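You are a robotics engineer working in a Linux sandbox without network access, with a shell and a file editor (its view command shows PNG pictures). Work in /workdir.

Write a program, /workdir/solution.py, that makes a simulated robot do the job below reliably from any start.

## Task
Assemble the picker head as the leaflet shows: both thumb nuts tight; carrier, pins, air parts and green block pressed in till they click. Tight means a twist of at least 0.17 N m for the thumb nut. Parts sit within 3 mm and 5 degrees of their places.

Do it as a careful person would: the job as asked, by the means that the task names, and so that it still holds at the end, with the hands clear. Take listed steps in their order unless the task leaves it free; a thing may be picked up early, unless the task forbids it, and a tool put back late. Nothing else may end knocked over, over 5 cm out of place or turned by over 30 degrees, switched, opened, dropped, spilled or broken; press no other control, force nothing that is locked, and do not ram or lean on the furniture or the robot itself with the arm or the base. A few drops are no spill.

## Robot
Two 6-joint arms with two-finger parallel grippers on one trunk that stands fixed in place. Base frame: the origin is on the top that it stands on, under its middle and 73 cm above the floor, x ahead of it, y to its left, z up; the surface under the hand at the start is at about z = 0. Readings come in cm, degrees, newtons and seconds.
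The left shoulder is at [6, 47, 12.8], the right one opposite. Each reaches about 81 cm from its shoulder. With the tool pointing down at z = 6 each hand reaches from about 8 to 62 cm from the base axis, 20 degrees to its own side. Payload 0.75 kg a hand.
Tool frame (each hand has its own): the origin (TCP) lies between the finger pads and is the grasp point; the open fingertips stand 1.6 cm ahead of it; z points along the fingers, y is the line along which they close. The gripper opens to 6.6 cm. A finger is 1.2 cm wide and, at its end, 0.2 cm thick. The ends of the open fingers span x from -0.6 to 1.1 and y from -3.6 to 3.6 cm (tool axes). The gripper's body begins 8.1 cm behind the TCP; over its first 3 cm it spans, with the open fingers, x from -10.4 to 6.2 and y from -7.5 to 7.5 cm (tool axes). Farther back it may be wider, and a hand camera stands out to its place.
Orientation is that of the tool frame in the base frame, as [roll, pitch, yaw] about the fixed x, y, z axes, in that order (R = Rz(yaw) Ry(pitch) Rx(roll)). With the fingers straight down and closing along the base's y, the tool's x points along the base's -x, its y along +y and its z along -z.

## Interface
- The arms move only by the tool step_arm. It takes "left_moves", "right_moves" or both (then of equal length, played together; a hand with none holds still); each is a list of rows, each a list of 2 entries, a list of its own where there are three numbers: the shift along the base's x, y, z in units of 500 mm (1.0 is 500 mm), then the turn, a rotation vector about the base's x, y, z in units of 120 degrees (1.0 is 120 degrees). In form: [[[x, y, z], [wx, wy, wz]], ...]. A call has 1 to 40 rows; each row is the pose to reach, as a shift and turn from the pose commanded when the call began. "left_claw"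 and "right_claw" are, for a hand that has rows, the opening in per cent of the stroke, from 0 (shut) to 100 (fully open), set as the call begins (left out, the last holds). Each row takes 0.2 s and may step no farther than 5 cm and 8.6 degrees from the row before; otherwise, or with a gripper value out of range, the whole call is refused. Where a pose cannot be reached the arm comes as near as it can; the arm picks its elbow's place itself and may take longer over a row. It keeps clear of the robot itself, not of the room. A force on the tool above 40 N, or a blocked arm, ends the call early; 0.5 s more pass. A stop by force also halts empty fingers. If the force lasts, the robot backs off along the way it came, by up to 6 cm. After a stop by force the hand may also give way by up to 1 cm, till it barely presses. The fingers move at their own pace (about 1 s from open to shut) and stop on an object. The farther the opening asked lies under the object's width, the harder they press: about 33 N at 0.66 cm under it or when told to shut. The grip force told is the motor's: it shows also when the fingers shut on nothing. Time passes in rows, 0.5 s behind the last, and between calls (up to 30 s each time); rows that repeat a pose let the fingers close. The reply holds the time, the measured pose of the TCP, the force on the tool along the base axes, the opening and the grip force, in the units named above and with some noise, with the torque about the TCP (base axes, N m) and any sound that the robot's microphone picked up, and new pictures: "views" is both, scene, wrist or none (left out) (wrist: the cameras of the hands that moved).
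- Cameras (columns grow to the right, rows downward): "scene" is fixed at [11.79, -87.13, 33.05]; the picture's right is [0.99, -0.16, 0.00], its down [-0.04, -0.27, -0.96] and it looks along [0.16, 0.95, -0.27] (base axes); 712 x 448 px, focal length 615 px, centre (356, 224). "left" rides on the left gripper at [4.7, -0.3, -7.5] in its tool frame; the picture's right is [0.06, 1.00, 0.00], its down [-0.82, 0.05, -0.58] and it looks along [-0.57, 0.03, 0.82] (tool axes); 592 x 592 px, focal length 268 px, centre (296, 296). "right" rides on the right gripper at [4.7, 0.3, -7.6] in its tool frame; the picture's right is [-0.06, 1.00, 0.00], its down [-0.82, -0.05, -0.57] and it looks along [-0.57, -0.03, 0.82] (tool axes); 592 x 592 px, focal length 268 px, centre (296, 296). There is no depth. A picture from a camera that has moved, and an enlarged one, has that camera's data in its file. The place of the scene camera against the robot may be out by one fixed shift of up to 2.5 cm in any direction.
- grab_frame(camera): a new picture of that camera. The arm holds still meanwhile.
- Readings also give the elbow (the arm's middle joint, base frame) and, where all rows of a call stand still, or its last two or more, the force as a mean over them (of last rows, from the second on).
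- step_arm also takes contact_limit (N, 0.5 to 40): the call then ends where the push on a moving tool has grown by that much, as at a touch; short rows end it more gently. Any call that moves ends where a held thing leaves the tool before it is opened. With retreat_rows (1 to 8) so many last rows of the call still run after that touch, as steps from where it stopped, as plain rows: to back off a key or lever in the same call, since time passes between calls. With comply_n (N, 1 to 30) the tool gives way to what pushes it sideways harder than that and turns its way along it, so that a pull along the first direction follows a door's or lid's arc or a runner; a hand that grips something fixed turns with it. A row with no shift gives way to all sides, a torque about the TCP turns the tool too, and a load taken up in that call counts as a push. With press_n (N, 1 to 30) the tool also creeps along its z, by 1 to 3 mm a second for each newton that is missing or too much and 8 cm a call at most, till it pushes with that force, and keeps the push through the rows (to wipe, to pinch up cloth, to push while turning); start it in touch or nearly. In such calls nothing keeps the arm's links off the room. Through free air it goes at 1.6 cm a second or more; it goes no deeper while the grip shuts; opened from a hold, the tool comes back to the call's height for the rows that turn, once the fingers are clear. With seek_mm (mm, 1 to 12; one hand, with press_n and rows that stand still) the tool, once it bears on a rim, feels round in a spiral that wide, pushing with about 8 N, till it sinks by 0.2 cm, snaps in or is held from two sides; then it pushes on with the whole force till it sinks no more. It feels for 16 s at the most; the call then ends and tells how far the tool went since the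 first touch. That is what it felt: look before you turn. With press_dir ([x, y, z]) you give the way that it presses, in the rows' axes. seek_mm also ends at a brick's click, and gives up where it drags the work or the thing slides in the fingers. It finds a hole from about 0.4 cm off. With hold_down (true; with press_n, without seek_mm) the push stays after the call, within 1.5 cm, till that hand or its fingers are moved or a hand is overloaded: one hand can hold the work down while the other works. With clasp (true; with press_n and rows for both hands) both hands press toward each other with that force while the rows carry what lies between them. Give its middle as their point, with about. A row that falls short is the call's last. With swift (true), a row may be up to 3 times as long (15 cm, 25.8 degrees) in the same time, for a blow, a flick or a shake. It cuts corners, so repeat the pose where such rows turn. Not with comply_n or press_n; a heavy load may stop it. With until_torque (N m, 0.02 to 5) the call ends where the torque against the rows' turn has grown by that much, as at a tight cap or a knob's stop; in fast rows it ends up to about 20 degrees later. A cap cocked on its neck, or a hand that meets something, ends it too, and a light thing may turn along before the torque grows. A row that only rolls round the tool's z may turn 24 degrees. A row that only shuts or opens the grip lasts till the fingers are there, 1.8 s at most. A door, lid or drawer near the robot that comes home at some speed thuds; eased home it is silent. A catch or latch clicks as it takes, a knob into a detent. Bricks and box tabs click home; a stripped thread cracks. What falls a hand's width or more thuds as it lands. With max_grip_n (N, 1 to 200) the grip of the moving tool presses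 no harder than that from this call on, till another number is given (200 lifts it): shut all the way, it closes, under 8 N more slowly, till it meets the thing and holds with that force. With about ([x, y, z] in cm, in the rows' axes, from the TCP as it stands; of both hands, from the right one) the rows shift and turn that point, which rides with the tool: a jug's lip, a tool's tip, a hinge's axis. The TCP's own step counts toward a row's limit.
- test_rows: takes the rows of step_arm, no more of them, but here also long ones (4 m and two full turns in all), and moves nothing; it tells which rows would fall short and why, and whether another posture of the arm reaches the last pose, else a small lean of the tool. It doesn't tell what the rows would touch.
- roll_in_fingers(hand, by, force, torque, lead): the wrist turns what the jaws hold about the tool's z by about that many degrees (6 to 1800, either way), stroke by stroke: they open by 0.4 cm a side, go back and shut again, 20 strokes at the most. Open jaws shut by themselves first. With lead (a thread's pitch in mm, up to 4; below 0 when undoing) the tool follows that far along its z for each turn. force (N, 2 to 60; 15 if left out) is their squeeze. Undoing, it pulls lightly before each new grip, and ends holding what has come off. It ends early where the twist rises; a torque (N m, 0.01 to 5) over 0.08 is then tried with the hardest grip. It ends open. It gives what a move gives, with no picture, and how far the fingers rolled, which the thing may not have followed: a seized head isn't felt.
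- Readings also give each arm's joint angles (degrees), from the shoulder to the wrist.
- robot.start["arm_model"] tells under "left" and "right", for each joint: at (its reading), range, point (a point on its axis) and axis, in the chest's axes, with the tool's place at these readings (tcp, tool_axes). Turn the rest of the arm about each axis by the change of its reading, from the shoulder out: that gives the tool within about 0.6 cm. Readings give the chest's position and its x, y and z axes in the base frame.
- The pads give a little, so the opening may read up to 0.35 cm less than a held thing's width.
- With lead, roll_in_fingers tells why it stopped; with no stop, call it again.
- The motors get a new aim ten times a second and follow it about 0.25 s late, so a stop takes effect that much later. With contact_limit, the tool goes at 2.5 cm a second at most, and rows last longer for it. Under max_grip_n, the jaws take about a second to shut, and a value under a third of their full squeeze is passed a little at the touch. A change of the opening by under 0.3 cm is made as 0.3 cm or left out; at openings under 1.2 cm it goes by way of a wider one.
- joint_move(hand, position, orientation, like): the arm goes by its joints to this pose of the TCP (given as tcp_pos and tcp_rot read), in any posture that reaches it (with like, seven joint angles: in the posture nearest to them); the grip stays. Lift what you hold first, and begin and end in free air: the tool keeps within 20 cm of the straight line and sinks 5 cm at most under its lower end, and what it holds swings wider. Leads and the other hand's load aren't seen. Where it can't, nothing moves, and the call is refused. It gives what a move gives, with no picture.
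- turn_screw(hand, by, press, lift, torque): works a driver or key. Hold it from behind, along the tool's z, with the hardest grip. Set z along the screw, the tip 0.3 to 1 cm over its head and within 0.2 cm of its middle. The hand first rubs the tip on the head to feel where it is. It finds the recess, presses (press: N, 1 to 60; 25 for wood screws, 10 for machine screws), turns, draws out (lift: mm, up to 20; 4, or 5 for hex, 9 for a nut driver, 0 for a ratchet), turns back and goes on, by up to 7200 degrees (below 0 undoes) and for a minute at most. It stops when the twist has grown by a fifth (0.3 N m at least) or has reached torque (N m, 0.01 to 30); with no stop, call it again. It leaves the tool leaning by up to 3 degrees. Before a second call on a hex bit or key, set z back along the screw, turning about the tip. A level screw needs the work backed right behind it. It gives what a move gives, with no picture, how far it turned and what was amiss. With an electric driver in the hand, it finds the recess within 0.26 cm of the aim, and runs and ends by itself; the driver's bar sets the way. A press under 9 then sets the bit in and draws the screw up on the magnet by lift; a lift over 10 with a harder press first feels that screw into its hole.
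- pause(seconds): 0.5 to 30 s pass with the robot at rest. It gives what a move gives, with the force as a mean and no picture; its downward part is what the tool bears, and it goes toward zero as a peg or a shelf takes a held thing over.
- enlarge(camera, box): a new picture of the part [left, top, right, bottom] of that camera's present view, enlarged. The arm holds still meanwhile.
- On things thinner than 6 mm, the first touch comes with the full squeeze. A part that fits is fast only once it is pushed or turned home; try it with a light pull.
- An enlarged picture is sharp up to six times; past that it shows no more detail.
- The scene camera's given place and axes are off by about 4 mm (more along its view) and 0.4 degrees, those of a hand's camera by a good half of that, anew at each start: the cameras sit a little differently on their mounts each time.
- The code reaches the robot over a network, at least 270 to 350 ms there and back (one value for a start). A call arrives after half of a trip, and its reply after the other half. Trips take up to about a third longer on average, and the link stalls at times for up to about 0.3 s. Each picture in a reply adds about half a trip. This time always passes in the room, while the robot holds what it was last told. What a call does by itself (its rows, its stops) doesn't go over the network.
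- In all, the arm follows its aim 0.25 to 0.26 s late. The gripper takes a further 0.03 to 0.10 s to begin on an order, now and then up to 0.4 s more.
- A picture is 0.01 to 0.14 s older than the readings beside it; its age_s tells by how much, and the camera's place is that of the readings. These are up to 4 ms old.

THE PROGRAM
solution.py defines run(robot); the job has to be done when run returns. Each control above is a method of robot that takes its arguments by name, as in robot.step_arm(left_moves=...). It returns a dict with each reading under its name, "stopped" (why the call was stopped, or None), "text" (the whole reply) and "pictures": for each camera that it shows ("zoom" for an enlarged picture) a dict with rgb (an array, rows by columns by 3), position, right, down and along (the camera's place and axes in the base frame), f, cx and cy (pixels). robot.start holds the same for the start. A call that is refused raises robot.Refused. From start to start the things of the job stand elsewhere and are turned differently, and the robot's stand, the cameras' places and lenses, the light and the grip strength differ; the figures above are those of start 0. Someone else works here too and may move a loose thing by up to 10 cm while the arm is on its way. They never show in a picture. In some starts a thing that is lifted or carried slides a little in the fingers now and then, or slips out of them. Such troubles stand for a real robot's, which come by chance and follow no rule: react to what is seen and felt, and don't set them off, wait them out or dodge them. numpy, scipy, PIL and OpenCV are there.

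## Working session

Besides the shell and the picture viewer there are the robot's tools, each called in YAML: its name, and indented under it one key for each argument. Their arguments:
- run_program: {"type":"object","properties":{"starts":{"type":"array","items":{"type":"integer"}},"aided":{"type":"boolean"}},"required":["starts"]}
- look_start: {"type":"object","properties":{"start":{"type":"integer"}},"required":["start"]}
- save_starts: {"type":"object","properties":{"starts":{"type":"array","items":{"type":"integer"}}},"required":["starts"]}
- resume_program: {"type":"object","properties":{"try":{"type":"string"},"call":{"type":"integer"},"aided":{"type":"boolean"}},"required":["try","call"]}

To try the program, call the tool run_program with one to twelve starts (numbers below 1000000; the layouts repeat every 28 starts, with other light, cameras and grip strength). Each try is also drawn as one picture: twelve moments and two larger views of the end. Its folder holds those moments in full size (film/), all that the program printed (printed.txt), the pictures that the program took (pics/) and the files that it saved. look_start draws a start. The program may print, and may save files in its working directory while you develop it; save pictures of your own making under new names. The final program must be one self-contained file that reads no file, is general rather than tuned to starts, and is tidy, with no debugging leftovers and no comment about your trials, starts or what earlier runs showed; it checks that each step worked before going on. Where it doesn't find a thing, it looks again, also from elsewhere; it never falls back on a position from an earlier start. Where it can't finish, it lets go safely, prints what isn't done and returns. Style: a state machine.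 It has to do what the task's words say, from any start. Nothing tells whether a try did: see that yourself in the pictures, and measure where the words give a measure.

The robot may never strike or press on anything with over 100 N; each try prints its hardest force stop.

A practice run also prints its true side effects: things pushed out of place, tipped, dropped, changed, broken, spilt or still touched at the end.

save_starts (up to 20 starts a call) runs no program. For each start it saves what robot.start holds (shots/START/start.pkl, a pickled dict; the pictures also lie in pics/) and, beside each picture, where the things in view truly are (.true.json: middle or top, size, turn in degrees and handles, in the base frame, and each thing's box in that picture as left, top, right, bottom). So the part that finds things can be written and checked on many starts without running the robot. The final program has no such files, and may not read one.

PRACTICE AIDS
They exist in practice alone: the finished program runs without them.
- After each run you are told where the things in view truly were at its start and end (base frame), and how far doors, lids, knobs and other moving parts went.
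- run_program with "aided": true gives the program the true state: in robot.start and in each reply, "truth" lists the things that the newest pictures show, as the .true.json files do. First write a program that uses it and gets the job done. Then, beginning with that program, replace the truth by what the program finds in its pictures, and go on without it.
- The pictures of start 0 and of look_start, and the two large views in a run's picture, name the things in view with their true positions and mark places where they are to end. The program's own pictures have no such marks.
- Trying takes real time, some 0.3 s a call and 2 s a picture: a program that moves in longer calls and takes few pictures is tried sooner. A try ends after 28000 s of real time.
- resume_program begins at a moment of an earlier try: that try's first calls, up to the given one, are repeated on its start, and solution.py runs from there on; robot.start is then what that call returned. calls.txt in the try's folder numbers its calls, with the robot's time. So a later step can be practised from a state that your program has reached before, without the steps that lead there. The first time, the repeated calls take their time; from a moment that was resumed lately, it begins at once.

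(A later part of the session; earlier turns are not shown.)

run_program:
  starts: [93,95,91,98,99,101,88,90]
  aided: true

```text
start 93: the program ran to its end; ended at 864 s after 287 calls; force stops 0; side effects: none; picture: runs/051_start93/film.png
truly, at the start (base frame, cm): insulating plate middle [37.8, 30.5, 2.0], turned -90.0 degrees; cylinder block middle [17.2, 29.2, 3.1], turned -153.0 degrees; return spring middle [10.4, 10.5, 1.1], turned 65.0 degrees; brass piston middle [23.3, 16.8, 3.5], turned -19.0 degrees; end plate middle [29.4, 30.5, 2.0], turned -90.0 degrees; code reader middle [36.8, -21.0, 3.4], turned -27.0 degrees; thumb nut middle [11.1, 18.3, 0.8], turned -68.0 degrees; thumb nut middle [17.4, 2.0, 1.6], turned -7.0 degrees; pin carrier middle [21.5, -7.0, 2.0], turned -90.0 degrees; gripper pin middle [38.5, -8.0, 3.6], turned -90.0 degrees; gripper pin middle [38.5, -11.0, 3.6], turned -90.0 degrees; gripper pin middle [38.5, -14.0, 3.6], turned -90.0 degrees; gripper pin middle [38.5, -17.0, 3.6], turned -90.0 degrees; air fitting middle [26.1, -16.4, 1.5], turned -30.0 degrees; air silencer middle [42.3, -17.0, 1.4], turned 93.0 degrees; terminal block middle [20.3, -13.9, 1.6], turned -48.0 degrees
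truly, at the end (base frame, cm): insulating plate middle [37.8, 30.5, 2.0], turned -90.0 degrees; cylinder block middle [17.2, 29.2, 3.1], turned -153.0 degrees; return spring middle [10.4, 10.5, 1.1], turned 65.0 degrees; brass piston middle [23.3, 16.8, 3.5], turned -19.0 degrees; end plate middle [29.4, 30.5, 2.0], turned -90.0 degrees; code reader middle [36.8, -21.0, 3.4], turned -27.0 degrees; thumb nut middle [17.4, 2.0, 1.6], turned -7.0 degrees; pin carrier middle [21.3, -7.1, 2.0], turned -94.0 degrees; gripper pin middle [38.5, -14.0, 3.6], turned -90.0 degrees; air fitting middle [26.1, -16.4, 1.5], turned -30.0 degrees; air silencer middle [28.7, 1.6, 3.3], turned -3.0 degrees; terminal block middle [20.3, -13.9, 1.6], turned -48.0 degrees; yellow towel middle [24.5, -37.6, 2.7], its own corners [[16.9, -30.5, 0.7], [25.3, -39.8, 0.3], [30.8, -49.4, 0.3], [19.0, -33.6, 2.7]], 21% lying open; leaflet middle [56.5, 15.8, 13.3], turned -88.0 degrees; head flange middle [32.5, 9.0, 5.5], turned -90.0 degrees
air silencer: it is not where it was
air silencer: it is not where it was
air silencer: it is not to be found
air silencer: it is not in its seat
air silencer: it is not to be found
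Not mounted: air silencer, air fitting, green block, code reader, insulating plate, cylinder block, spring, piston, end plate, thumb nut, thumb nut, pin carrier, pin, pin, pin, pin

start 95: the program ran to its end; ended at 1933 s after 795 calls; force stops 0; side effects: none; picture: runs/051_start95/film.png
truly, at the start (base frame, cm): insulating plate middle [47.8, 25.5, 2.0], turned -90.0 degrees; cylinder block middle [28.6, 25.9, 3.1], turned 149.0 degrees; return spring middle [32.2, 4.2, 1.9], turned 23.0 degrees; brass piston middle [26.4, 9.3, 3.5], turned -144.0 degrees; end plate middle [39.4, 25.5, 2.0], turned -90.0 degrees; code reader middle [35.5, -17.9, 3.4], turned 174.0 degrees; thumb nut middle [18.6, 8.6, 0.8], turned 76.0 degrees; thumb nut middle [43.8, -23.3, 1.6], turned 75.0 degrees; pin carrier middle [32.6, -25.1, 2.0], turned -128.0 degrees; gripper pin middle [48.5, -13.0, 3.6], turned -90.0 degrees; gripper pin middle [48.5, -16.0, 3.6], turned -90.0 degrees; gripper pin middle [48.5, -19.0, 3.6], turned -90.0 degrees; gripper pin middle [48.5, -22.0, 3.6], turned -90.0 degrees; air fitting middle [31.0, -19.5, 1.5], turned -173.0 degrees; air silencer middle [45.3, -10.6, 1.5], turned -76.0 degrees; terminal block middle [51.4, -28.1, 1.1], turned -133.0 degrees
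truly, at the end (base frame, cm): insulating plate middle [42.5, 4.0, 3.0], turned 90.0 degrees; cylinder block middle [42.6, 4.0, 5.7], turned -90.0 degrees; brass piston middle [42.5, 4.0, 9.1], turned -126.0 degrees; end plate middle [42.5, 4.1, 8.4], turned 91.0 degrees; code reader middle [45.2, 12.2, 4.0], turned 90.0 degrees; thumb nut middle [42.5, 8.5, 9.6], turned -43.0 degrees; thumb nut middle [42.5, -0.5, 9.6], turned 133.0 degrees; pin carrier middle [42.5, 4.0, 12.0], turned 0.0 degrees; gripper pin middle [41.3, 5.3, 14.5], turned -120.0 degrees; gripper pin middle [41.3, 2.8, 14.5], turned -89.0 degrees; gripper pin middle [43.7, 2.8, 14.5], turned -44.0 degrees; gripper pin middle [43.7, 5.3, 14.6], turned -88.0 degrees; air fitting middle [38.9, 11.8, 3.5], turned 136.0 degrees; air silencer middle [38.9, -3.8, 3.5], turned -177.0 degrees; terminal block middle [45.1, -4.2, 3.3], turned -89.0 degrees; yellow towel middle [34.5, -42.5, 2.7], its own corners [[26.9, -35.5, 0.7], [35.3, -44.8, 0.3], [40.8, -54.4, 0.3], [29.0, -38.6, 2.7]], 21% lying open
thumb nut: it is not where it was
The picker head is assembled.

start 91: the program ran to its end; ended at 1883 s after 763 calls; force stops 0; side effects: none; picture: runs/051_start91/film.png
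truly, at the start (base frame, cm): insulating plate middle [37.8, 25.5, 2.0], turned -90.0 degrees; cylinder block middle [14.7, 20.1, 3.0], turned 10.0 degrees; return spring middle [3.6, 21.9, 1.1], turned 2.0 degrees; brass piston middle [22.1, 12.4, 3.5], turned -23.0 degrees; end plate middle [29.4, 25.5, 2.0], turned -90.0 degrees; code reader middle [44.6, -2.1, 1.6], turned -158.0 degrees; thumb nut middle [8.0, 1.3, 0.8], turned 148.0 degrees; thumb nut middle [18.1, -18.8, 1.6], turned -1.0 degrees; pin carrier middle [14.2, -7.0, 1.2], turned -81.0 degrees; gripper pin middle [38.5, -13.0, 3.6], turned -90.0 degrees; gripper pin middle [38.5, -16.0, 3.6], turned -90.0 degrees; gripper pin middle [38.5, -19.0, 3.6], turned -90.0 degrees; gripper pin middle [38.5, -22.0, 3.6], turned -90.0 degrees; air fitting middle [24.4, -20.4, 1.5], turned -180.0 degrees; air silencer middle [24.5, -5.2, 1.5], turned 117.0 degrees; terminal block middle [26.7, -12.5, 1.6], turned 99.0 degrees
truly, at the end (base frame, cm): insulating plate middle [32.5, 4.0, 3.0], turned -90.0 degrees; cylinder block middle [32.5, 4.0, 5.7], turned 90.0 degrees; brass piston middle [32.6, 4.0, 9.1], turned -11.0 degrees; end plate middle [32.5, 4.0, 8.4], turned -90.0 degrees; code reader middle [35.1, 12.3, 4.0], turned -90.0 degrees; thumb nut middle [32.5, 8.5, 9.6], turned 57.0 degrees; thumb nut middle [32.5, -0.5, 9.6], turned 70.0 degrees; pin carrier middle [32.6, 4.0, 12.0], turned -180.0 degrees; gripper pin middle [33.8, 5.2, 14.5], turned -107.0 degrees; gripper pin middle [31.3, 5.2, 14.6], turned -135.0 degrees; gripper pin middle [33.8, 2.7, 14.5], turned -89.0 degrees; gripper pin middle [31.3, 2.7, 14.5], turned -135.0 degrees; air fitting middle [28.9, 11.8, 3.5], turned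 167.0 degrees; air silencer middle [28.9, -3.8, 3.5], turned 177.0 degrees; terminal block middle [35.1, -4.2, 3.3], turned -89.0 degrees; yellow towel middle [24.5, -42.6, 2.7], its own corners [[16.9, -35.6, 0.7], [25.3, -44.8, 0.3], [30.8, -54.4, 0.3], [19.0, -38.6, 2.7]], 21% lying open
The picker head is assembled.

start 98: the program ran to its end; ended at 1965 s after 841 calls; force stops 0; side effects: none; picture: runs/051_start98/film.png
truly, at the start (base frame, cm): insulating plate middle [37.8, 30.5, 2.0], turned -90.0 degrees; cylinder block middle [13.5, 29.1, 2.8], turned 59.0 degrees; return spring middle [23.1, 14.1, 1.9], turned -95.0 degrees; brass piston middle [21.4, 4.4, 3.5], turned -56.0 degrees; end plate middle [29.4, 30.5, 2.0], turned -90.0 degrees; code reader middle [23.7, -20.7, 3.4], turned -128.0 degrees; thumb nut middle [16.2, 6.7, 1.6], turned 23.0 degrees; thumb nut middle [14.6, -11.1, 0.9], turned 56.0 degrees; pin carrier middle [14.4, -4.8, 1.2], turned -16.0 degrees; gripper pin middle [38.5, -8.0, 3.6], turned -90.0 degrees; gripper pin middle [38.5, -11.0, 3.6], turned -90.0 degrees; gripper pin middle [38.5, -14.0, 3.6], turned -90.0 degrees; gripper pin middle [38.5, -17.0, 3.6], turned -90.0 degrees; air fitting middle [39.2, -4.0, 1.5], turned -115.0 degrees; air silencer middle [13.2, -18.5, 0.7], turned -29.0 degrees; terminal block middle [21.8, -3.2, 1.6], turned -139.0 degrees
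truly, at the end (base frame, cm): insulating plate middle [32.4, 9.1, 3.0], turned 90.0 degrees; cylinder block middle [32.5, 9.0, 5.7], turned 90.0 degrees; brass piston middle [32.5, 9.0, 9.1], turned 135.0 degrees; end plate middle [32.5, 9.1, 8.4], turned 90.0 degrees; code reader middle [35.2, 17.2, 4.0], turned 90.0 degrees; thumb nut middle [32.5, 4.5, 9.6], turned -122.0 degrees; thumb nut middle [32.5, 13.5, 9.6], turned 140.0 degrees; pin carrier middle [32.5, 9.0, 12.1], turned -91.0 degrees; gripper pin middle [33.8, 10.1, 14.6], turned -107.0 degrees; gripper pin middle [31.3, 10.1, 14.7], turned -106.0 degrees; gripper pin middle [33.8, 7.6, 14.5], turned -105.0 degrees; gripper pin middle [31.3, 7.6, 14.6], turned -121.0 degrees; air fitting middle [28.9, 16.8, 3.5], turned 141.0 degrees; air silencer middle [28.9, 1.2, 3.5], turned 2.0 degrees; terminal block middle [35.1, 0.8, 3.3], turned -92.0 degrees; yellow towel middle [24.5, -37.6, 2.7], its own corners [[16.9, -30.6, 0.7], [25.3, -39.8, 0.3], [30.8, -49.4, 0.3], [19.0, -33.6, 2.7]], 21% lying open
air silencer: it does not click
cylinder block: stopped in row 6 (left hand): the held thing left the tool; the commanded pose is now the measured one
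The picker head is assembled.

start 99: the program ran to its end; ended at 1812 s after 742 calls; force stops 0; side effects: none; picture: runs/051_start99/film.png
truly, at the start (base frame, cm): insulating plate middle [47.8, 30.5, 2.0], turned -90.0 degrees; cylinder block middle [27.8, 28.5, 3.1], turned 45.0 degrees; return spring middle [28.7, 19.5, 1.9], turned 33.0 degrees; brass piston middle [27.6, 13.2, 3.5], turned -55.0 degrees; end plate middle [39.4, 30.5, 2.0], turned -90.0 degrees; code reader middle [29.4, -11.7, 3.4], turned 14.0 degrees; thumb nut middle [21.8, 10.9, 0.8], turned 11.0 degrees; thumb nut middle [24.6, -3.4, 0.9], turned -81.0 degrees; pin carrier middle [31.4, -1.9, 2.0], turned -51.0 degrees; gripper pin middle [48.5, -8.0, 3.6], turned -90.0 degrees; gripper pin middle [48.5, -11.0, 3.6], turned -90.0 degrees; gripper pin middle [48.5, -14.0, 3.6], turned -90.0 degrees; gripper pin middle [48.5, -17.0, 3.6], turned -90.0 degrees; air fitting middle [27.5, -23.1, 1.0], turned 167.0 degrees; air silencer middle [38.1, -20.6, 1.5], turned 25.0 degrees; terminal block middle [30.1, -17.4, 1.6], turned 17.0 degrees
truly, at the end (base frame, cm): insulating plate middle [42.6, 9.0, 3.0], turned -90.0 degrees; cylinder block middle [42.6, 9.0, 5.7], turned 90.0 degrees; brass piston middle [42.5, 9.0, 9.1], turned 60.0 degrees; end plate middle [42.4, 9.0, 8.4], turned -90.0 degrees; code reader middle [45.1, 17.2, 4.0], turned -90.0 degrees; thumb nut middle [42.5, 4.5, 9.6], turned -132.0 degrees; thumb nut middle [42.5, 13.5, 9.6], turned -179.0 degrees; pin carrier middle [42.5, 9.0, 12.0], turned -90.0 degrees; gripper pin middle [43.8, 10.3, 14.6], turned 0.0 degrees; gripper pin middle [41.3, 10.2, 14.6], turned -128.0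 degrees; gripper pin middle [43.8, 7.8, 14.5], turned -120.0 degrees; gripper pin middle [41.3, 7.8, 14.5], turned -135.0 degrees; air fitting middle [38.9, 16.8, 3.5], turned 131.0 degrees; air silencer middle [38.9, 1.2, 3.5], turned 179.0 degrees; terminal block middle [45.1, 0.8, 3.3], turned -89.0 degrees; yellow towel middle [34.5, -37.5, 2.7], its own corners [[26.9, -30.5, 0.7], [35.3, -39.8, 0.3], [40.8, -49.4, 0.3], [29.0, -33.6, 2.7]], 21% lying open
The picker head is assembled.

start 101: the program ran to its end; ended at 2043 s after 881 calls; force stops 0; side effects: none; picture: runs/051_start101/film.png
truly, at the start (base frame, cm): insulating plate middle [47.8, 15.5, 2.0], turned -90.0 degrees; cylinder block middle [16.6, 9.0, 2.3], turned -119.0 degrees; return spring middle [27.3, 3.0, 1.9], turned 107.0 degrees; brass piston middle [24.3, -4.0, 2.7], turned -66.0 degrees; end plate middle [39.4, 15.5, 2.0], turned -90.0 degrees; code reader middle [21.0, -15.2, 1.2], turned -110.0 degrees; thumb nut middle [33.6, -5.5, 1.6], turned -178.0 degrees; thumb nut middle [29.5, -18.9, 1.6], turned -19.0 degrees; pin carrier middle [35.3, -25.2, 2.0], turned 86.0 degrees; gripper pin middle [48.5, -23.0, 3.6], turned -90.0 degrees; gripper pin middle [48.5, -26.0, 3.6], turned -90.0 degrees; gripper pin middle [48.5, -29.0, 3.6], turned -90.0 degrees; gripper pin middle [48.5, -32.0, 3.6], turned -90.0 degrees; air fitting middle [26.0, -39.0, 0.7], turned -145.0 degrees; air silencer middle [29.9, -39.5, 0.7], turned 67.0 degrees; terminal block middle [48.6, -38.0, 1.1], turned -90.0 degrees
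truly, at the end (base frame, cm): insulating plate middle [42.5, -6.0, 3.0], turned -90.0 degrees; cylinder block middle [42.5, -6.1, 5.7], turned -90.0 degrees; brass piston middle [42.5, -6.0, 9.1], turned -75.0 degrees; end plate middle [42.5, -6.0, 8.4], turned 90.0 degrees; code reader middle [45.1, 2.2, 4.0], turned 90.0 degrees; thumb nut middle [42.5, -10.5, 9.6], turned 143.0 degrees; thumb nut middle [42.5, -1.5, 9.6], turned 37.0 degrees; pin carrier middle [42.5, -6.0, 12.0], turned 180.0 degrees; gripper pin middle [41.2, -4.8, 14.6], turned -132.0 degrees; gripper pin middle [41.2, -7.3, 14.5], turned -30.0 degrees; gripper pin middle [43.7, -7.3, 14.5], turned 0.0 degrees; gripper pin middle [43.7, -4.8, 14.6], turned -75.0 degrees; air fitting middle [38.9, 1.8, 3.5], turned -61.0 degrees; air silencer middle [38.9, -13.8, 3.5], turned 120.0 degrees; terminal block middle [45.1, -14.2, 3.3], turned -89.0 degrees; yellow towel middle [34.5, -52.6, 2.7], its own corners [[26.9, -45.6, 0.7], [35.3, -54.8, 0.3], [40.8, -64.4, 0.3], [29.0, -48.6, 2.7]], 21% lying open
end plate: stopped in row 8 (right hand): the held thing left the tool; the commanded pose is now the measured one
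The picker head is assembled.

start 88: the program ran to its end; ended at 1830 s after 773 calls; force stops 0; side effects: none; picture: runs/051_start88/film.png
truly, at the start (base frame, cm): insulating plate middle [42.8, 25.5, 2.0], turned -90.0 degrees; cylinder block middle [18.8, 26.1, 2.9], turned 29.0 degrees; return spring middle [26.9, 17.9, 1.9], turned 39.0 degrees; brass piston middle [22.1, 0.1, 3.5], turned 32.0 degrees; end plate middle [34.4, 25.5, 2.0], turned -90.0 degrees; code reader middle [50.8, -23.1, 1.5], turned -106.0 degrees; thumb nut middle [15.1, 1.7, 0.8], turned -169.0 degrees; thumb nut middle [40.0, -17.2, 1.6], turned -120.0 degrees; pin carrier middle [19.6, -19.1, 1.5], turned 86.0 degrees; gripper pin middle [43.5, -13.0, 3.6], turned -90.0 degrees; gripper pin middle [43.5, -16.0, 3.6], turned -90.0 degrees; gripper pin middle [43.5, -19.0, 3.6], turned -90.0 degrees; gripper pin middle [43.5, -22.0, 3.6], turned -90.0 degrees; air fitting middle [47.4, -27.9, 0.7], turned 113.0 degrees; air silencer middle [18.0, -13.3, 0.7], turned 6.0 degrees; terminal block middle [28.3, -12.0, 1.6], turned -165.0 degrees
truly, at the end (base frame, cm): insulating plate middle [37.4, 4.0, 3.0], turned 90.0 degrees; cylinder block middle [37.4, 4.0, 5.7], turned 90.0 degrees; brass piston middle [37.4, 4.0, 9.1], turned -91.0 degrees; end plate middle [37.4, 4.0, 8.4], turned 90.0 degrees; code reader middle [40.1, 12.2, 4.0], turned -90.0 degrees; thumb nut middle [37.5, 8.5, 9.6], turned 164.0 degrees; thumb nut middle [37.5, -0.5, 9.6], turned -96.0 degrees; pin carrier middle [37.4, 4.0, 12.0], turned 0.0 degrees; gripper pin middle [36.2, 5.3, 14.5], turned -135.0 degrees; gripper pin middle [38.7, 2.8, 14.6], turned -120.0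 degrees; gripper pin middle [36.2, 2.8, 14.5], turned -106.0 degrees; gripper pin middle [38.7, 5.3, 14.5], turned -75.0 degrees; air fitting middle [33.9, 11.8, 3.5], turned 119.0 degrees; air silencer middle [33.9, -3.8, 3.5], turned 58.0 degrees; terminal block middle [40.0, -4.2, 3.3], turned -89.0 degrees; yellow towel middle [29.5, -42.5, 2.7], its own corners [[21.9, -35.5, 0.7], [30.3, -44.8, 0.3], [35.8, -54.4, 0.3], [24.0, -38.6, 2.7]], 21% lying open
cylinder block: it is not where it was
The picker head is assembled.

start 90: the program ran to its end; ended at 2134 s after 860 calls; force stops 0; side effects: none; picture: runs/051_start90/film.png
truly, at the start (base frame, cm): insulating plate middle [37.8, 25.5, 2.0], turned -90.0 degrees; cylinder block middle [15.4, 23.6, 3.0], turned -168.0 degrees; return spring middle [13.2, -1.5, 1.1], turned 89.0 degrees; brass piston middle [20.7, 3.1, 3.5], turned 113.0 degrees; end plate middle [29.4, 25.5, 2.0], turned -90.0 degrees; code reader middle [16.2, -21.3, 3.4], turned 46.0 degrees; thumb nut middle [8.3, 6.9, 0.8], turned 98.0 degrees; thumb nut middle [29.2, -25.7, 1.6], turned -166.0 degrees; pin carrier middle [13.7, -11.4, 1.5], turned 68.0 degrees; gripper pin middle [38.5, -13.0, 3.6], turned -90.0 degrees; gripper pin middle [38.5, -16.0, 3.6], turned -90.0 degrees; gripper pin middle [38.5, -19.0, 3.6], turned -90.0 degrees; gripper pin middle [38.5, -22.0, 3.6], turned -90.0 degrees; air fitting middle [38.2, -10.1, 1.5], turned -109.0 degrees; air silencer middle [35.4, -21.8, 1.5], turned 38.0 degrees; terminal block middle [23.7, -25.3, 1.6], turned 165.0 degrees
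truly, at the end (base frame, cm): insulating plate middle [32.6, 3.9, 3.0], turned -90.0 degrees; cylinder block middle [32.5, 4.0, 5.7], turned 90.0 degrees; brass piston middle [32.5, 4.0, 9.1], turned 124.0 degrees; end plate middle [32.5, 4.0, 8.4], turned -90.0 degrees; code reader middle [35.2, 12.1, 4.0], turned -90.0 degrees; thumb nut middle [32.5, 8.5, 9.6], turned -3.0 degrees; thumb nut middle [32.5, -0.5, 9.6], turned 109.0 degrees; pin carrier middle [32.5, 4.0, 12.0], turned 0.0 degrees; gripper pin middle [33.8, 5.2, 14.6], turned -106.0 degrees; gripper pin middle [31.3, 5.2, 14.6], turned -135.0 degrees; gripper pin middle [33.8, 2.7, 14.5], turned 1.0 degrees; gripper pin middle [31.3, 2.7, 14.5], turned -135.0 degrees; air fitting middle [28.9, 11.8, 3.5], turned 104.0 degrees; air silencer middle [28.9, -3.8, 3.5], turned 180.0 degrees; terminal block middle [35.1, -4.2, 3.3], turned -90.0 degrees; yellow towel middle [24.5, -42.6, 2.7], its own corners [[16.9, -35.6, 0.7], [25.3, -44.8, 0.3], [30.8, -54.4, 0.3], [19.0, -38.6, 2.7]], 21% lying open
air silencer: the fingers missed it
air silencer: the fingers missed it
air silencer: the fingers missed it
air silencer: the fingers missed it
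air silencer: the fingers missed it
The picker head is assembled.
```

```bash
cd /workdir; cat dev/lg.sh; cut -c1-220 runs/051_start93/log.txt | sed -n 1,140p
```

```text
#!/bin/bash
# usage: lg.sh [from-call] [grep -v pattern] [dir]
d=${3:-$(ls -d /workdir/runs/* | tail -1)}
awk -v c=${1:-0} '$1>=c' $d/log.txt | grep -v -E "${2:-xxxx}" | sed -E 's/ +/ /g; s/\[ /[/g; s/ \]/]/g' | cut -c1-220
   0    0s START  
   3    6s CALIBRATE  
   5   11s    grip 2.00 -> 2.02 0.0
   8   11s    localise 0.81 n 343 corr [ 0.12 -0.39  0.57  0.44  1.62 -0.26]
  10   17s    grip 6.60 -> 6.59 0.0
  13   17s    localise 0.75 n 470 corr [ 0.2  -0.31  0.09 -0.12  0.68  0.12]
  16   29s    grip 2.00 -> 1.95 0.1
  19   29s    localise 0.81 n 337 corr [-1.29 -0.51  0.24 -0.49  0.48  2.68]
  21   37s    grip 6.60 -> 6.59 0.1
  24   37s    localise 0.73 n 457 corr [ 0.12 -0.49  0.12  1.17  0.17  0.32]
  24   37s SURVEY  
  26   42s    localise 0.76 n 363 corr [ 0.22  0.   -0.26 -0.03  0.18 -0.07]
  28   45s    localise 0.74 n 472 corr [-0.02 -0.05  0.02  0.03 -0.05 -0.09]
  30   48s    localise 0.78 n 556 corr [-0.01 -0.02  0.03 -0.02 -0.09 -0.02]
  32   51s    localise 0.76 n 317 corr [-0.    0.01  0.   -0.01  0.    0.03]
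  34   54s    localise 0.84 n 558 corr [ 0.04  0.   -0.02  0.01  0.03  0.03]
  36   57s    localise 0.83 n 471 corr [-0.04 -0.   -0.01  0.01 -0.03 -0.03]
  38   60s    localise 0.81 n 361 corr [ 0.02 -0.   -0.01  0.   -0.05 -0.08]
  40   63s    localise 0.81 n 325 corr [ 0.03 -0.02 -0.01 -0.05 -0.01  0.18]
  42   66s    localise 0.81 n 389 corr [ 0.05 -0.02 -0.01 -0.17 -0.08  0.11]
  44   69s    localise 0.83 n 404 corr [ 0.   -0.    0.02  0.03 -0.04 -0.09]
  46   72s    localise 0.87 n 472 corr [ 0.03 -0.   -0.   -0.04  0.05 -0.03]
  48   76s    localise 0.79 n 420 corr [ 0.03  0.03 -0.03 -0.01 -0.07  0.  ]
  51   85s    localise 0.76 n 415 corr [ 0.42  0.18 -0.01  0.64 -0.49  0.09]
  53   88s    localise 0.87 n 273 corr [ 0.03  0.06  0.03  0.05 -0.05  0.02]
  55   91s    localise 0.84 n 353 corr [ 0.03  0.02 -0.02 -0.01 -0.06  0.03]
  57   94s    localise 0.84 n 446 corr [ 0.06  0.05 -0.01  0.05  0.06  0.02]
  57   94s   leaflet [23.26  6.83 13.27]
  57   94s     agree pin 0.85
  57   94s     agree pin 0.86
  57   94s     agree pin 0.83
  57   94s     agree pin 0.72
  58  126s     agree air silencer 0.52
  58  126s     agree air silencer 0.43
  58  126s     agree air silencer 0.44
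  58  126s     agree air fitting 0.73
  58  126s     agree air fitting 0.38
  58  126s     agree air fitting 0.38
  58  126s     agree green block 0.86
  58  126s     agree green block 0.86
  58  126s     agree green block 0.30
  58  126s     agree code reader 0.75
  58  126s     agree code reader 0.44
  58  126s     agree code reader 0.34
  58  126s     agree insulating plate 0.86
  58  126s     agree insulating plate 0.37
  58  126s     agree insulating plate 0.25
  58  126s     agree cylinder block 0.83
  58  126s     agree cylinder block 0.44
  58  126s     agree cylinder block 0.38
  58  126s     agree spring 0.89
  58  126s     agree spring 0.27
  58  126s     agree spring 0.35
  58  126s     agree piston 0.80
  58  126s     agree piston 0.69
  58  126s     agree piston 0.59
  58  126s     agree end plate 0.87
  59  157s     agree end plate 0.23
  59  157s     agree end plate 0.52
  59  157s     agree thumb nut 0.84
  59  157s     agree thumb nut 0.68
  59  157s     agree thumb nut 0.54
  59  157s     agree thumb nut 0.51
  59  157s     agree pin carrier 0.77
  59  157s     agree pin carrier 0.51
  59  157s     agree pin carrier 0.51
  59  157s     agree cylinder block 0.41
  59  157s     agree pin carrier 0.53
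  59  157s     agree thumb nut 0.42
  59  157s     agree pin carrier 0.86
  59  157s     agree pin carrier 0.50
  59  157s     agree air silencer 0.44
  59  157s     agree air silencer 0.44
  59  157s     agree air silencer 0.39
  59  157s     agree air silencer 0.40
  59  157s     agree air silencer 0.29
  59  157s   found pin  [  6.   -17.     3.54] z[0. 0. 1.] x[1. 0. 0.]
  59  157s   found pin  [  6.   -20.     3.54] z[0. 0. 1.] x[1. 0. 0.]
  59  157s   found pin  [  6.   -23.     3.54] z[0. 0. 1.] x[1. 0. 0.]
  59  157s   found pin  [  6.   -26.     3.54] z[0. 0. 1.] x[1. 0. 0.]
  59  157s   found spring  [-22.06   1.48   1.08] z[0. 0. 1.] x[ 1.   -0.07 -0.  ]
  59  157s   found cylinder block  [-15.3   20.21   3.13] z[-0.   -0.01  1.  ] x[-0.45  0.89  0.  ]
  59  157s   found green block  [-12.23 -22.88   1.58] z[-0.63  0.78  0.  ] x[-0.78 -0.63  0.  ]
  59  157s   found piston  [-9.2   7.81  3.53] z[-0. -0.  1.] x[1.   0.02 0.  ]
  59  157s   found end plate  [-3.11 21.49  2.07] z[-0.04  0.01  1.  ] x[ 1.   -0.    0.04]
  59  157s   found pin carrier  [-37.73  31.74   2.08] z[0.   0.79 0.61] x[-0.98  0.11 -0.14]
  59  157s   found thumb nut  [-15.1   -7.     1.62] z[0.01 0.   1.  ] x[ 0.99  0.17 -0.01]
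  59  157s   found insulating plate  [ 5.3  21.51  2.02] z[ 0. -0.  1.] x[ 1.  0. -0.]
  59  157s   found code reader  [  4.26 -29.99   3.44] z[-0.   -0.01  1.  ] x[0.46 0.89 0.01]
  59  157s   found air fitting ? [ -6.52 -25.36   1.51] z[-0.48 -0.87  0.  ] x[ 0.53 -0.29  0.8 ]
  59  157s   found thumb nut ? [-21.31   9.35   0.82] z[ 0. -0. -1.] x[ 1.  -0.1  0. ]
  59  157s cpu 144.469456871
  62  186s    localise 0.75 n 465 corr [ 0.12 -0.02 -0.04  0.06  0.33 -0.  ]
  62  186s   recognise air fitting [ -6.46 -25.41   1.52] z[-0.51 -0.86 -0.  ] x[ 0.44 -0.26  0.86] TRUE-est [ 0.1  0.  -0. ] tilt 90 yaw -30.0 cpu 1.5
  62  186s     agree air fitting 0.88
  66  198s    localise 0.92 n 102 corr [ 0.07  0.   -0.01  0.02 -0.06 -0.05]
  66  198s   recognise thumb nut [-21.34   9.23   0.81] z[ 0.01  0.01 -1.  ] x[ 1.   -0.08  0.01] TRUE-est [-0.1  0.1 -0. ] tilt 180 yaw -68.0 cpu 1.3
  66  198s     agree thumb nut 0.81
  66  198s CHOOSE  12:27
  66  198s SEARCH air silencer 
  68  206s    localise 0.90 n 459 corr [0.02 0.03 0.01 0.05 0.01 0.09]
  68  206s     agree air silencer 0.32
  68  206s     agree air silencer 0.34
  68  206s     agree air silencer 0.18
  68  206s   sightings air silencer  cpu 2
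  70  213s    localise 0.88 n 460 corr [ 0.    0.01  0.02  0.02  0.   -0.03]
  72  216s    localise 0.78 n 343 corr [ 0.01  0.01 -0.01  0.    0.02 -0.01]
  74  220s    localise 0.87 n 410 corr [-0.02  0.02  0.01 -0.05 -0.    0.04]
  76  223s    localise 0.87 n 378 corr [ 0.04 -0.03 -0.01  0.05 -0.07  0.  ]
  76  223s     agree air silencer 0.59
  76  223s     agree air silencer 0.24
  76  223s     agree air silencer 0.00
  76  223s     agree air silencer 0.18
  76  223s   sightings air silencer 0.59[ -7.9 -35.5   0.7] cpu 3
  81  250s    localise 0.76 n 254 corr [-0.01  0.06 -0.07  0.1   0.07 -0.13]
  81  250s   recognise air silencer [ -7.79 -35.24   0.75] z[-0.83  0.55 -0.08] x[-0.47 -0.78 -0.42] TRUE-est [17.6  9.2  0.6] tilt 109 yaw 93.0 cpu 1.7
  81  250s     agree air silencer 0.28
  81  250s   recognise air silencer [ -7.53 -35.37   1.15] z[-0.67  0.53  0.53] x[0.74 0.57 0.36] TRUE-est [17.3  9.4  0.2] tilt 109 yaw 93.0 cpu 0.9
  81  250s     agree air silencer 0.32
  83  259s    localise 0.84 n 354 corr [ 0.03  0.04 -0.01 -0.01 -0.02  0.05]
  85  262s    localise 0.86 n 378 corr [-0.   -0.    0.01  0.09 -0.03  0.03]
  88  271s    localise 0.79 n 304 corr [-0.01  0.03  0.02  0.01 -0.02 -0.02]
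  90  274s    localise 0.82 n 192 corr [-0.    0.01 -0.03  0.03 -0.01 -0.  ]
  92  278s    localise 0.81 n 347 corr [-0.01  0.02 -0.   -0.06  0.   -0.05]
  94  282s    localise 0.80 n 400 corr [-0.    0.    0.01  0.03 -0.07  0.  ]
  97  290s    localise 0.89 n 315 corr [-0.    0.02  0.01  0.11 -0.09 -0.06]
  99  294s    localise 0.83 n 379 corr [ 0.    0.04 -0.   -0.03 -0.02  0.04]
 101  297s    localise 0.85 n 424 corr [ 0.03 -0.    0.02 -0.01 -0.03  0.06]
 103  300s    localise 0.89 n 327 corr [ 0.    0.03  0.01  0.08 -0.06  0.01]
 106  307s    localise 0.84 n 221 corr [ 0.03  0.   -0.01 -0.05 -0.07  0.03]
 109  314s    localise 0.87 n 333 corr [ 0.03  0.01 -0.03  0.02 -0.03 -0.  ]
 110  328s     agree air silencer 0.61
 110  328s     agree air silencer 0.47
 110  328s     agree air silencer 0.46
 110  328s     agree air silencer 0.37
 110  328s   sightings air silencer 0.61[  9.7 -26.    1.5] 0.47[-13.7 -40.    0.7] 0.46[ -7.7 -35.3   0.7] 0.37[ -5.  -37.3   0.9] cpu 9
 113  348s    localise 0.64 n 661 corr [-0.07  0.03 -0.15 -0.19  0.    0.04]
 113  348s   recognise air silencer [  9.7 -26.    1.5] z[ 0.93  0.14 -0.35] x[ 0.35 -0.65  0.67] TRUE-est [ 0.1  0.  -0.1] tilt 109 yaw 93.0 cpu 1.6
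 113  348s     agree air silencer 0.88
 113  348s   recognise code reader [  7.9  -25.05   3.1 ] z[ 0.88  0.05 -0.48] x[-0.02  1.    0.08] TRUE-est [-3.6 -4.9  0.3] tilt 0 yaw -27.0 cpu 2.2
```

View /workdir/runs/051_start93/film.png

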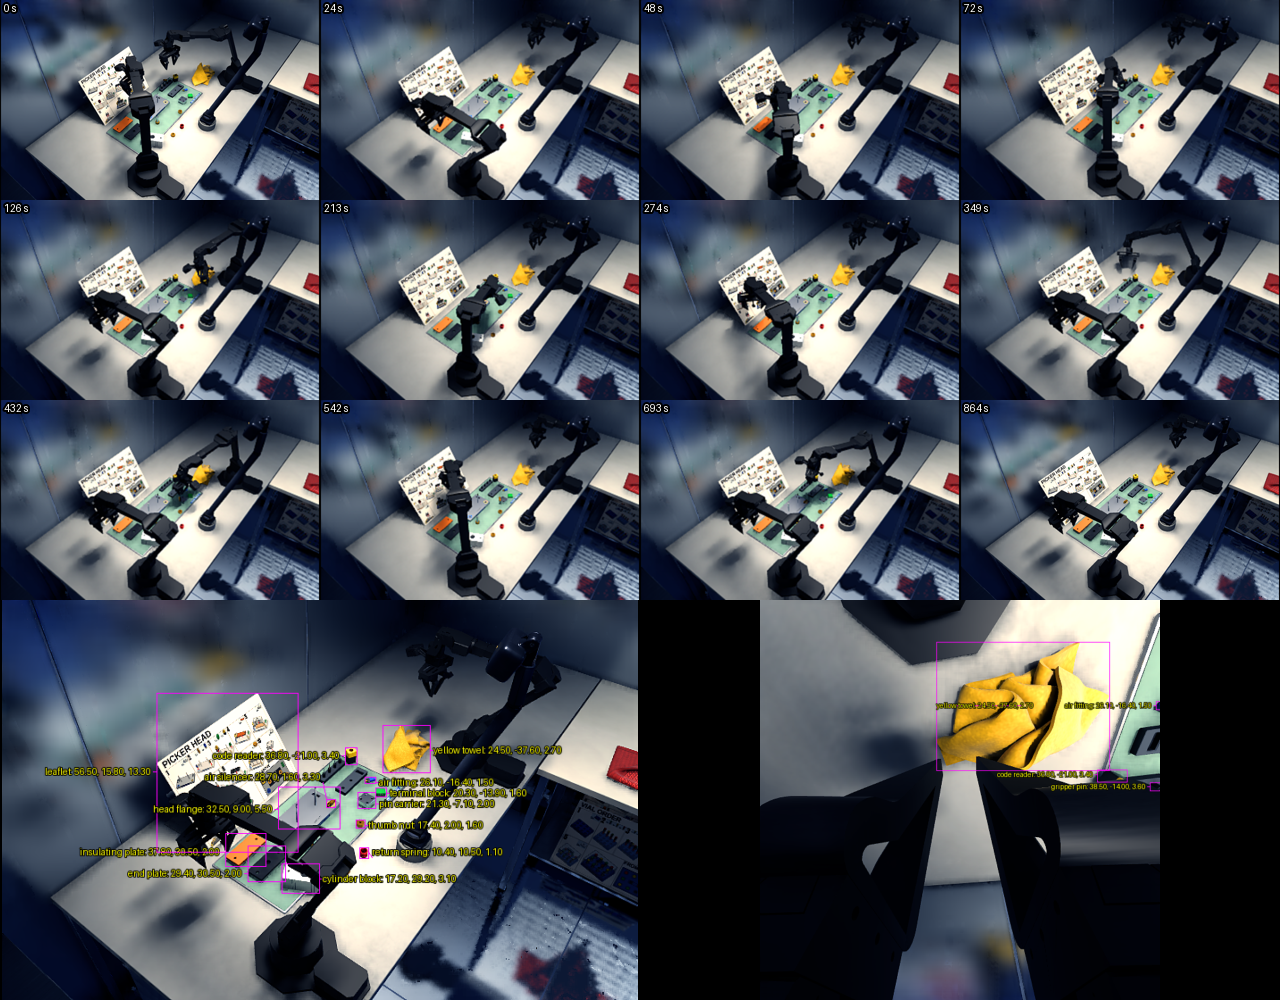

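```bash
cd /workdir; sh dev/lg.sh 113 'localise' runs/051_start93 | head -150; ls runs/051_start93/dbg | tr '\n' ' '
```

```text
 113 348s recognise air silencer [9.7 -26. 1.5] z[0.93 0.14 -0.35] x[0.35 -0.65 0.67] TRUE-est [0.1 0. -0.1] tilt 109 yaw 93.0 cpu 1.6
 113 348s agree air silencer 0.88
 113 348s recognise code reader [7.9 -25.05 3.1] z[0.88 0.05 -0.48] x[-0.02 1. 0.08] TRUE-est [-3.6 -4.9 0.3] tilt 0 yaw -27.0 cpu 2.2
 113 348s recognise insulating plate [10.09 -24.78 6.32] z[0.86 0.29 -0.42] x[0.5 -0.67 0.55] TRUE-est [-4.8 46.3 -4.3] tilt 0 yaw -90.0 cpu 1.3
 113 348s recognise thumb nut [9.54 -26.05 2.26] z[-0.14 -0.91 -0.38] x[-0.99 0.14 0.05] TRUE-est [-24.6 19. -0.7] tilt 0 yaw -7.0 cpu 0.9
 113 348s recognise piston [9.33 -24.09 2.34] z[-0.01 0.98 0.17] x[-1. 0.01 -0.09] TRUE-est [-18.5 31.9 1.2] tilt 0 yaw -19.0 cpu 1.0
 113 348s agree air silencer 0.79
 113 348s agree code reader 0.32
 113 348s agree insulating plate 0.26
 113 348s agree thumb nut 0.47
 113 348s agree piston 0.44
 113 348s STEADY air silencer 
 113 348s PLAN air silencer 
 113 348s leg air silencer right cost 4.7 final 0 pick [10.96 -25.82 2.39] z[-0.22 -0.03 -0.97] x[-0.96 -0.14 0.23] open 2.8 place [-10.56 -14.33 2.8] z[-0.08 0.1 -0.99] x[0.64 -0.76 -0.13] cpu 0.5
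 113 348s APPROACH air silencer 
 116 363s recognise air silencer [9.72 -25.99 1.49] z[0.93 0.13 -0.34] x[0.05 -0.97 -0.22] TRUE-est [0.1 -0. -0.1] tilt 109 yaw 93.0 cpu 0.9
 116 363s agree air silencer 0.84
 116 363s PLAN air silencer 
 116 363s leg air silencer right cost 4.6 final 0 pick [10.96 -25.83 2.41] z[-0.21 -0.03 -0.98] x[-0.97 -0.13 0.21] open 2.8 place [-10.56 -14.33 2.8] z[-0.08 0.1 -0.99] x[0.64 -0.76 -0.13] cpu 0.5
 116 363s GRASP air silencer 
 117 367s grip 2.80 -> 2.78 0.2
 118 370s slide r [10.96 -25.83 4.41] err [-0.03 -0. 0.08 -0.06 0.04 -0.02] F [-4. -0. -2.] 
 119 372s slide r [10.96 -25.83 3.11] err [-0.05 0.08 -0.11 0.19 0.18 0.28] F [-6. -4. -4.] 
 120 374s slide r [10.96 -25.83 2.41] err [0.01 0.16 -0.16 0.13 -0.02 -0.23] F [11. 7. -1.] 
 121 375s slide r [10.96 -25.83 2.41] err [-0.03 -0.11 -0.1 0.09 0.16 0.07] F [3. 1. -1.] 
 122 377s grip 0.00 -> 1.18 31.8
 123 380s slide r [10.95 -25.93 7.34] err [-0.06 -0.04 -0.13 0.14 0.05 0.33] F [9. 8. -1.] TRUE-est [0.13 0.04 -0.07] tilt 109 yaw 95.0
 123 380s CARRY air silencer 
 124 385s SET_DOWN air silencer 
 126 385s held 0.76 change [-0.03 -0.01 -0.1 2.44 0.97 -0.76] cpu 0.4
 126 385s miss [-6.34 -7.21 1.24 -69.17 -59.07 0.] TRUE-est [-0.06 0.11 -0.11] tilt 89 yaw -139.0
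 127 389s slide r [-10.54 -14.37 3.49] err [0.66 0.64 1.35 2.09 -1.24 -0.31] F [5. 6. 7.] TRUE-est [0.02 0.02 -0.11] tilt 88 yaw -139.0
 128 391s slide r [-10.54 -14.37 3.49] err [0.54 0.46 1.39 1.81 -0.96 -0.25] F [5. 7. 11.] TRUE-est [-0.05 0.11 -0.15] tilt 88 yaw -139.0
 129 393s slide r [-10.54 -14.37 2.64] err [0.44 0.81 2.11 3.01 -1.6 0.13] F [0. -1. 11.] TRUE-est [0.02 0.03 -0.12] tilt 92 yaw -140.0
 130 396s slide r [-10.79 -14.62 2.39] err [0.57 0.97 2.37 3.21 -1.67 -0.] F [5. 7. 13.] TRUE-est [-0.06 0.02 -0.03] tilt 93 yaw -140.0
 132 399s grip 1.98 -> 1.98 0.2
 133 402s slide r [-10.29 -13.64 10.43] err [-0.12 0.12 0.86 0.68 -0.27 0.2] F [3. 8. 5.] 
 133 402s STEADY air silencer 
 133 402s PLAN air silencer 
 133 402s leg air silencer right cost 2.2 final 1 pick [-10.85 -12.8 4.25] z[0.48 -0.56 -0.67] x[0.44 -0.51 0.74] open 2.8 place [-3.6 -8.37 5.34] z[0. 0.66 -0.75] x[0. -0.75 -0.66] cpu 0.0
 133 402s APPROACH air silencer 
 136 405s recognise air silencer [-9.16 -15.06 1.82] z[-0.59 0.76 -0.29] x[0.78 0.63 0.06] TRUE-est [-0.6 0.7 2.] tilt 93 yaw -146.0 cpu 1.0
 136 405s agree air silencer 0.57
 136 405s FAILED 1 'it is not where it was' -> search
 136 405s SEARCH air silencer 
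 138 410s agree air silencer 0.77
 138 410s agree air silencer 0.66
 138 410s agree air silencer 0.31
 138 410s sightings air silencer 0.77[-9.4 -14.9 1.8] 0.66[-10.4 -13.7 2.6] cpu 2
 141 420s recognise air silencer [-10.47 -13.65 2.66] z[-0.02 -0.01 1.] x[0.57 0.82 0.02] TRUE-est [0.7 -0.8 1.1] tilt 93 yaw -146.0 cpu 1.6
 141 420s agree air silencer 0.57
 141 420s recognise code reader [-10.72 -14.74 3.44] z[0. 0. 1.] x[0.78 0.63 -0.] TRUE-est [15. -15.3 -0.] tilt 0 yaw -27.0 cpu 2.1
 141 420s recognise insulating plate [-11.81 -16.88 1.26] z[-0. -0. 1.] x[-0.98 0.2 -0.] TRUE-est [17.1 38.4 0.7] tilt 0 yaw -90.0 cpu 1.7
 141 420s recognise thumb nut [-10.12 -14. 2.07] z[-0.76 -0.65 -0.] x[0.6 -0.72 0.35] TRUE-est [-5. 7. -0.5] tilt 0 yaw -7.0 cpu 1.2
 141 420s recognise piston [-11.66 -15.25 2.11] z[-0.73 -0.68 0.01] x[0.68 -0.72 0.14] TRUE-est [2.5 23. 1.4] tilt 0 yaw -19.0 cpu 1.2
 141 420s agree air silencer 0.63
 141 420s agree code reader 0.41
 141 420s agree thumb nut 0.56
 141 420s agree piston 0.51
 141 420s STEADY air silencer 
 141 420s PLAN air silencer 
 141 420s leg air silencer right cost 0.1 final 1 pick [-10.83 -13.64 4.61] z[0.02 0.01 -1.] x[1. -0.08 0.02] open 2.8 place [-3.6 -8.13 5.43] z[0. 0. -1.] x[0. 1. 0.] cpu 0.0
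 141 420s APPROACH air silencer 
 144 432s recognise air silencer [-10.7 -13.62 2.57] z[0.11 0.08 0.99] x[0.47 0.87 -0.12] TRUE-est [0.9 -0.8 1.2] tilt 93 yaw -146.0 cpu 2.1
 144 432s agree air silencer 0.56
 144 432s recognise air silencer [-10.19 -14.47 1.51] z[-0.63 0.78 -0.03] x[-0.77 -0.63 -0.11] TRUE-est [0.4 0.1 2.3] tilt 93 yaw -146.0 cpu 1.2
 144 432s agree air silencer 0.53
 144 432s FAILED 2 'it is not where it was' -> search
 144 432s SEARCH air silencer 
 146 440s agree air silencer 0.74
 146 440s agree air silencer 0.74
 146 440s agree air silencer 0.42
 146 440s agree air silencer 0.74
 146 440s sightings air silencer 0.74[-10.5 -14.1 1.5] 0.74[-10.5 -14.1 1.5] 0.74[-10.5 -14.1 1.5] cpu 4
 149 451s recognise air silencer [-10.48 -14.06 1.5] z[-0.64 0.77 -0.03] x[-0.74 -0.62 -0.27] TRUE-est [0.7 -0.3 2.3] tilt 93 yaw -146.0 cpu 1.4
 149 451s agree air silencer 0.05
 149 451s recognise air silencer [-8.67 -14.51 1.86] z[-0.58 0.77 -0.29] x[-0.78 -0.62 -0.08] TRUE-est [-1.1 0.1 1.9] tilt 93 yaw -146.0 cpu 0.7
 149 451s agree air silencer 0.54
 152 456s recognise air silencer [-10.46 -14.07 1.5] z[-0.65 0.76 -0.04] x[-0.73 -0.64 -0.25] TRUE-est [0.7 -0.3 2.3] tilt 93 yaw -146.0 cpu 1.5
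 152 456s agree air silencer 0.07
 152 456s recognise air silencer [-8.7 -14.41 1.76] z[-0.61 0.75 -0.26] x[-0.76 -0.64 -0.07] TRUE-est [-1.1 0. 2.] tilt 93 yaw -146.0 cpu 1.0
 152 456s agree air silencer 0.50
 155 462s recognise air silencer [-9.06 -14.83 2.64] z[-0.24 0. 0.97] x[0.87 0.45 0.22] TRUE-est [-0.7 0.4 1.2] tilt 93 yaw -146.0 cpu 1.4
 155 462s agree air silencer 0.44
 155 462s recognise air silencer [-8.71 -14.5 1.88] z[-0.58 0.77 -0.28] x[-0.59 -0.16 0.79] TRUE-est [-1.1 0.1 1.9] tilt 93 yaw -146.0 cpu 0.9
 155 462s agree air silencer 0.54
 164 484s agree air silencer 0.49
 164 484s agree air silencer 0.43
 164 484s agree air silencer 0.31
 164 484s agree air silencer 0.41
 164 484s sightings air silencer 0.49[-9.7 -14.6 2.7] 0.43[-13.6 -40. 0.7] 0.41[-9.3 -34.7 1.7] 0.31[-14.1 -43.6 0.7] cpu 5
 192 556s agree air silencer 0.40
 192 556s agree air silencer 0.40
 192 556s agree air silencer 0.49
 192 556s agree air silencer 0.38
 192 556s sightings air silencer 0.49[-9.7 -14.6 2.7] 0.40[-13.6 -40.2 0.7] 0.40[-13.6 -40.2 0.7] 0.38[-9.3 -35.7 0.7] cpu 7
 192 556s agree air silencer 0.48
 192 556s agree air silencer 0.41
 192 556s agree air silencer 0.40
 192 556s agree air silencer 0.38
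 192 556s sightings air silencer 0.48[-21.4 9.7 1.8] 0.41[4.6 26.6 2.4] 0.40[-13.6 -40.2 0.7] 0.38[-9. 8.4 1.8] cpu 9
 192 556s FAILED 7 Trouble('it is not to be found') -> recover
 192 556s RECOVER air silencer 
 194 589s grip 6.60 -> 6.59 0.2
 194 589s SEARCH air silencer 
 197 598s agree air silencer 0.75
 197 598s agree air silencer 0.45
 197 598s agree air silencer 0.43
 197 598s agree air silencer 0.75
 197 598s sightings air silencer 0.75[-10.2 -15.2 1.5] 0.75[-10.2 -15.2 1.5] 0.45[-7.6 -35.3 0.7] 0.43[-9. -35.5 0.7] cpu 3
 201 610s recognise air silencer [-10.04 -15.18 1.53] z[-0.58 0.82 -0.02] x[-0.58 -0.39 0.71] TRUE-est [0.2 0.8 2.3] tilt 93 yaw -146.0 cpu 2.0
 201 610s agree air silencer 0.17
 201 610s recognise air silencer [-9.82 -12.67 1.69] z[-0.7 0.7 0.14] x[-0.38 -0.54 0.75] TRUE-est [0. -1.7 2.1] tilt 93 yaw -146.0 cpu 1.2
 201 610s agree air silencer 0.57
 201 610s recognise code reader [-8.55 -13.65 2.04] z[-0.47 0.88 0.] x[-0.88 -0.47 0.01] TRUE-est [12.8 -16.3 1.4] tilt 0 yaw -27.0 cpu 1.1
 201 610s recognise insulating plate [-11.33 -13.28 2.83] z[-0.04 0.25 0.97] x[-0.99 0.09 -0.07] TRUE-est [16.6 34.8 -0.8] tilt 0 yaw -90.0 cpu 0.8
 201 610s recognise thumb nut [-10.19 -12.78 2.07] z[0.61 0.6 0.51] x[-0.63 0.76 -0.15] TRUE-est [-4.9 5.8 -0.5] tilt 0 yaw -7.0 cpu 0.7
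 201 610s recognise piston [-9.13 -13.29 3.54] z[-0. 0. 1.] x[1. -0.1 0.] TRUE-est [-0.1 21.1 -0.] tilt 0 yaw -19.0 cpu 0.7
 201 610s agree air silencer 0.57
 201 610s agree code reader 0.39
 201 610s agree thumb nut 0.58
 201 610s agree piston 0.37
 201 610s STEADY air silencer 
 201 610s PLAN air silencer 
 201 610s leg air silencer right cost 2.2 final 1 pick [-11.04 -11.46 2.6] z[0.43 -0.42 -0.8] x[0.57 -0.56 0.6] open 2.8 place [-3.43 -8.43 5.3] z[-0.18 0.68 -0.71] x[0.18 -0.68 -0.71] cpu 0.0
 201 610s APPROACH air silencer 
 204 623s recognise air silencer [-10.26 -13.66 2.7] z[-0.22 0.01 0.98] x[0.74 0.66 0.16] TRUE-est [0.5 -0.7 1.1] tilt 93 yaw -146.0 cpu 2.1
 204 623s agree air silencer 0.51
 204 623s PLAN air silencer 
 204 623s leg air silencer right cost 0.2 final 1 pick [-10.91 -13.55 4.58] z[0.15 0.01 -0.99] x[0.94 -0.32 0.14] open 2.8 place [-3.6 -7.56 5.45] z[0. 0.07 -1.] x[0. -1. -0.07] cpu 0.0
 204 623s APPROACH air silencer 
 207 630s recognise air silencer [-10.37 -13.79 2.62] z[-0.07 0.09 0.99] x[0.78 0.62 -0.01] TRUE-est [0.6 -0.6 1.2] tilt 93 yaw -146.0 cpu 1.7
 207 630s agree air silencer 0.52
 207 630s PLAN air silencer 
 207 630s leg air silencer right cost 0.1 final 1 pick [-10.8 -13.47 4.53] z[0.07 -0.09 -0.99] x[0.9 -0.41 0.1] open 2.8 place [-3.6 -8.13 5.43] z[0. 0. -1.] x[0. 1. 0.] cpu 0.0
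 207 630s GRASP air silencer 
 208 634s grip 2.80 -> 2.78 0.0
 209 636s slide r [-10.8 -13.47 6.53] err [0. -0.06 -0.13 -0.17 0.24 -0.14] F [-1. -6. -2.] 
 210 639s slide r [-10.8 -13.47 5.23] err [0.01 -0.02 0.04 -0.09 -0.12 -0.26] F [2. 5. 0.] 
 211 640s slide r [-10.8 -13.47 4.53] err [0. 0.07 0.21 0.17 -0.02 0.14] F [-3. -5. -0.] 
 212 642s slide r [-10.8 -13.47 4.53] err [0. 0.13 0.19 0.45 -0.12 0.27] F [1. 2. 1.] 
 213 644s slide r [-10.8 -13.55 4.41] err [0.02 0.19 0.31 0.44 -0.11 -0.13] F [-0. 2. 1.] 
 214 646s grip 0.00 -> 1.10 31.9
 215 649s slide r [-10.77 -13.38 8.62] err [0.03 0.05 0.33 0.67 -0.2 -0.01] F [0. -1. -2.] TRUE-est [1.19 -0.47 1.07] tilt 92 yaw -118.0
 215 649s CARRY air silencer 
 219 660s held 0.43 change [0.18 0.03 0.04 -1.14 1.42 1.01] cpu 0.4
 219 660s miss [0.07 0.31 3.43 1.13 -0.57 -0.] TRUE-est [-0.07 1.19 1.] tilt 86 yaw 8.0
 219 660s ALIGN air silencer 
 220 663s slide r [-3.58 -8.25 7.41] err [-0.06 -0.09 -0.24 -0.54 0.1 -0.23] F [6. 14. 0.] TRUE-est [-0.04 1.21 0.95] tilt 85 yaw 11.0
 222 663s held 0.42 change [0.08 -0.01 -0.05 -0.52 2.23 -4.12] cpu 0.5
0062_000_rec.jpg 0066_001_rec.jpg 0081_002_rec.jpg 0081_003_rec.jpg 0113_004_rec.jpg 0113_005_rec.jpg 0113_006_rec.jpg 0113_007_rec.jpg 0113_008_rec.jpg 0116_009_rec.jpg 0126_010_held.jpg 0136_011_rec.jpg 0141_012_rec.jpg 0141_013_rec.jpg 0141_014_rec.jpg 0141_015_rec.jpg 0141_016_rec.jpg 0144_017_rec.jpg 0144_018_rec.jpg 0149_019_rec.jpg 0149_020_rec.jpg 0152_021_rec.jpg 0152_022_rec.jpg 0155_023_rec.jpg 0155_024_rec.jpg 0201_025_rec.jpg 0201_026_rec.jpg 0201_027_rec.jpg 0201_028_rec.jpg 0201_029_rec.jpg 0201_030_rec.jpg 0204_031_rec.jpg 0207_032_rec.jpg 0219_033_held.jpg 0222_034_held.jpg 0225_035_held.jpg 0231_036_held.jpg 0236_037_seated.jpg 0239_038_seated.jpg 0254_039_rec.jpg 0254_040_rec.jpg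 
```

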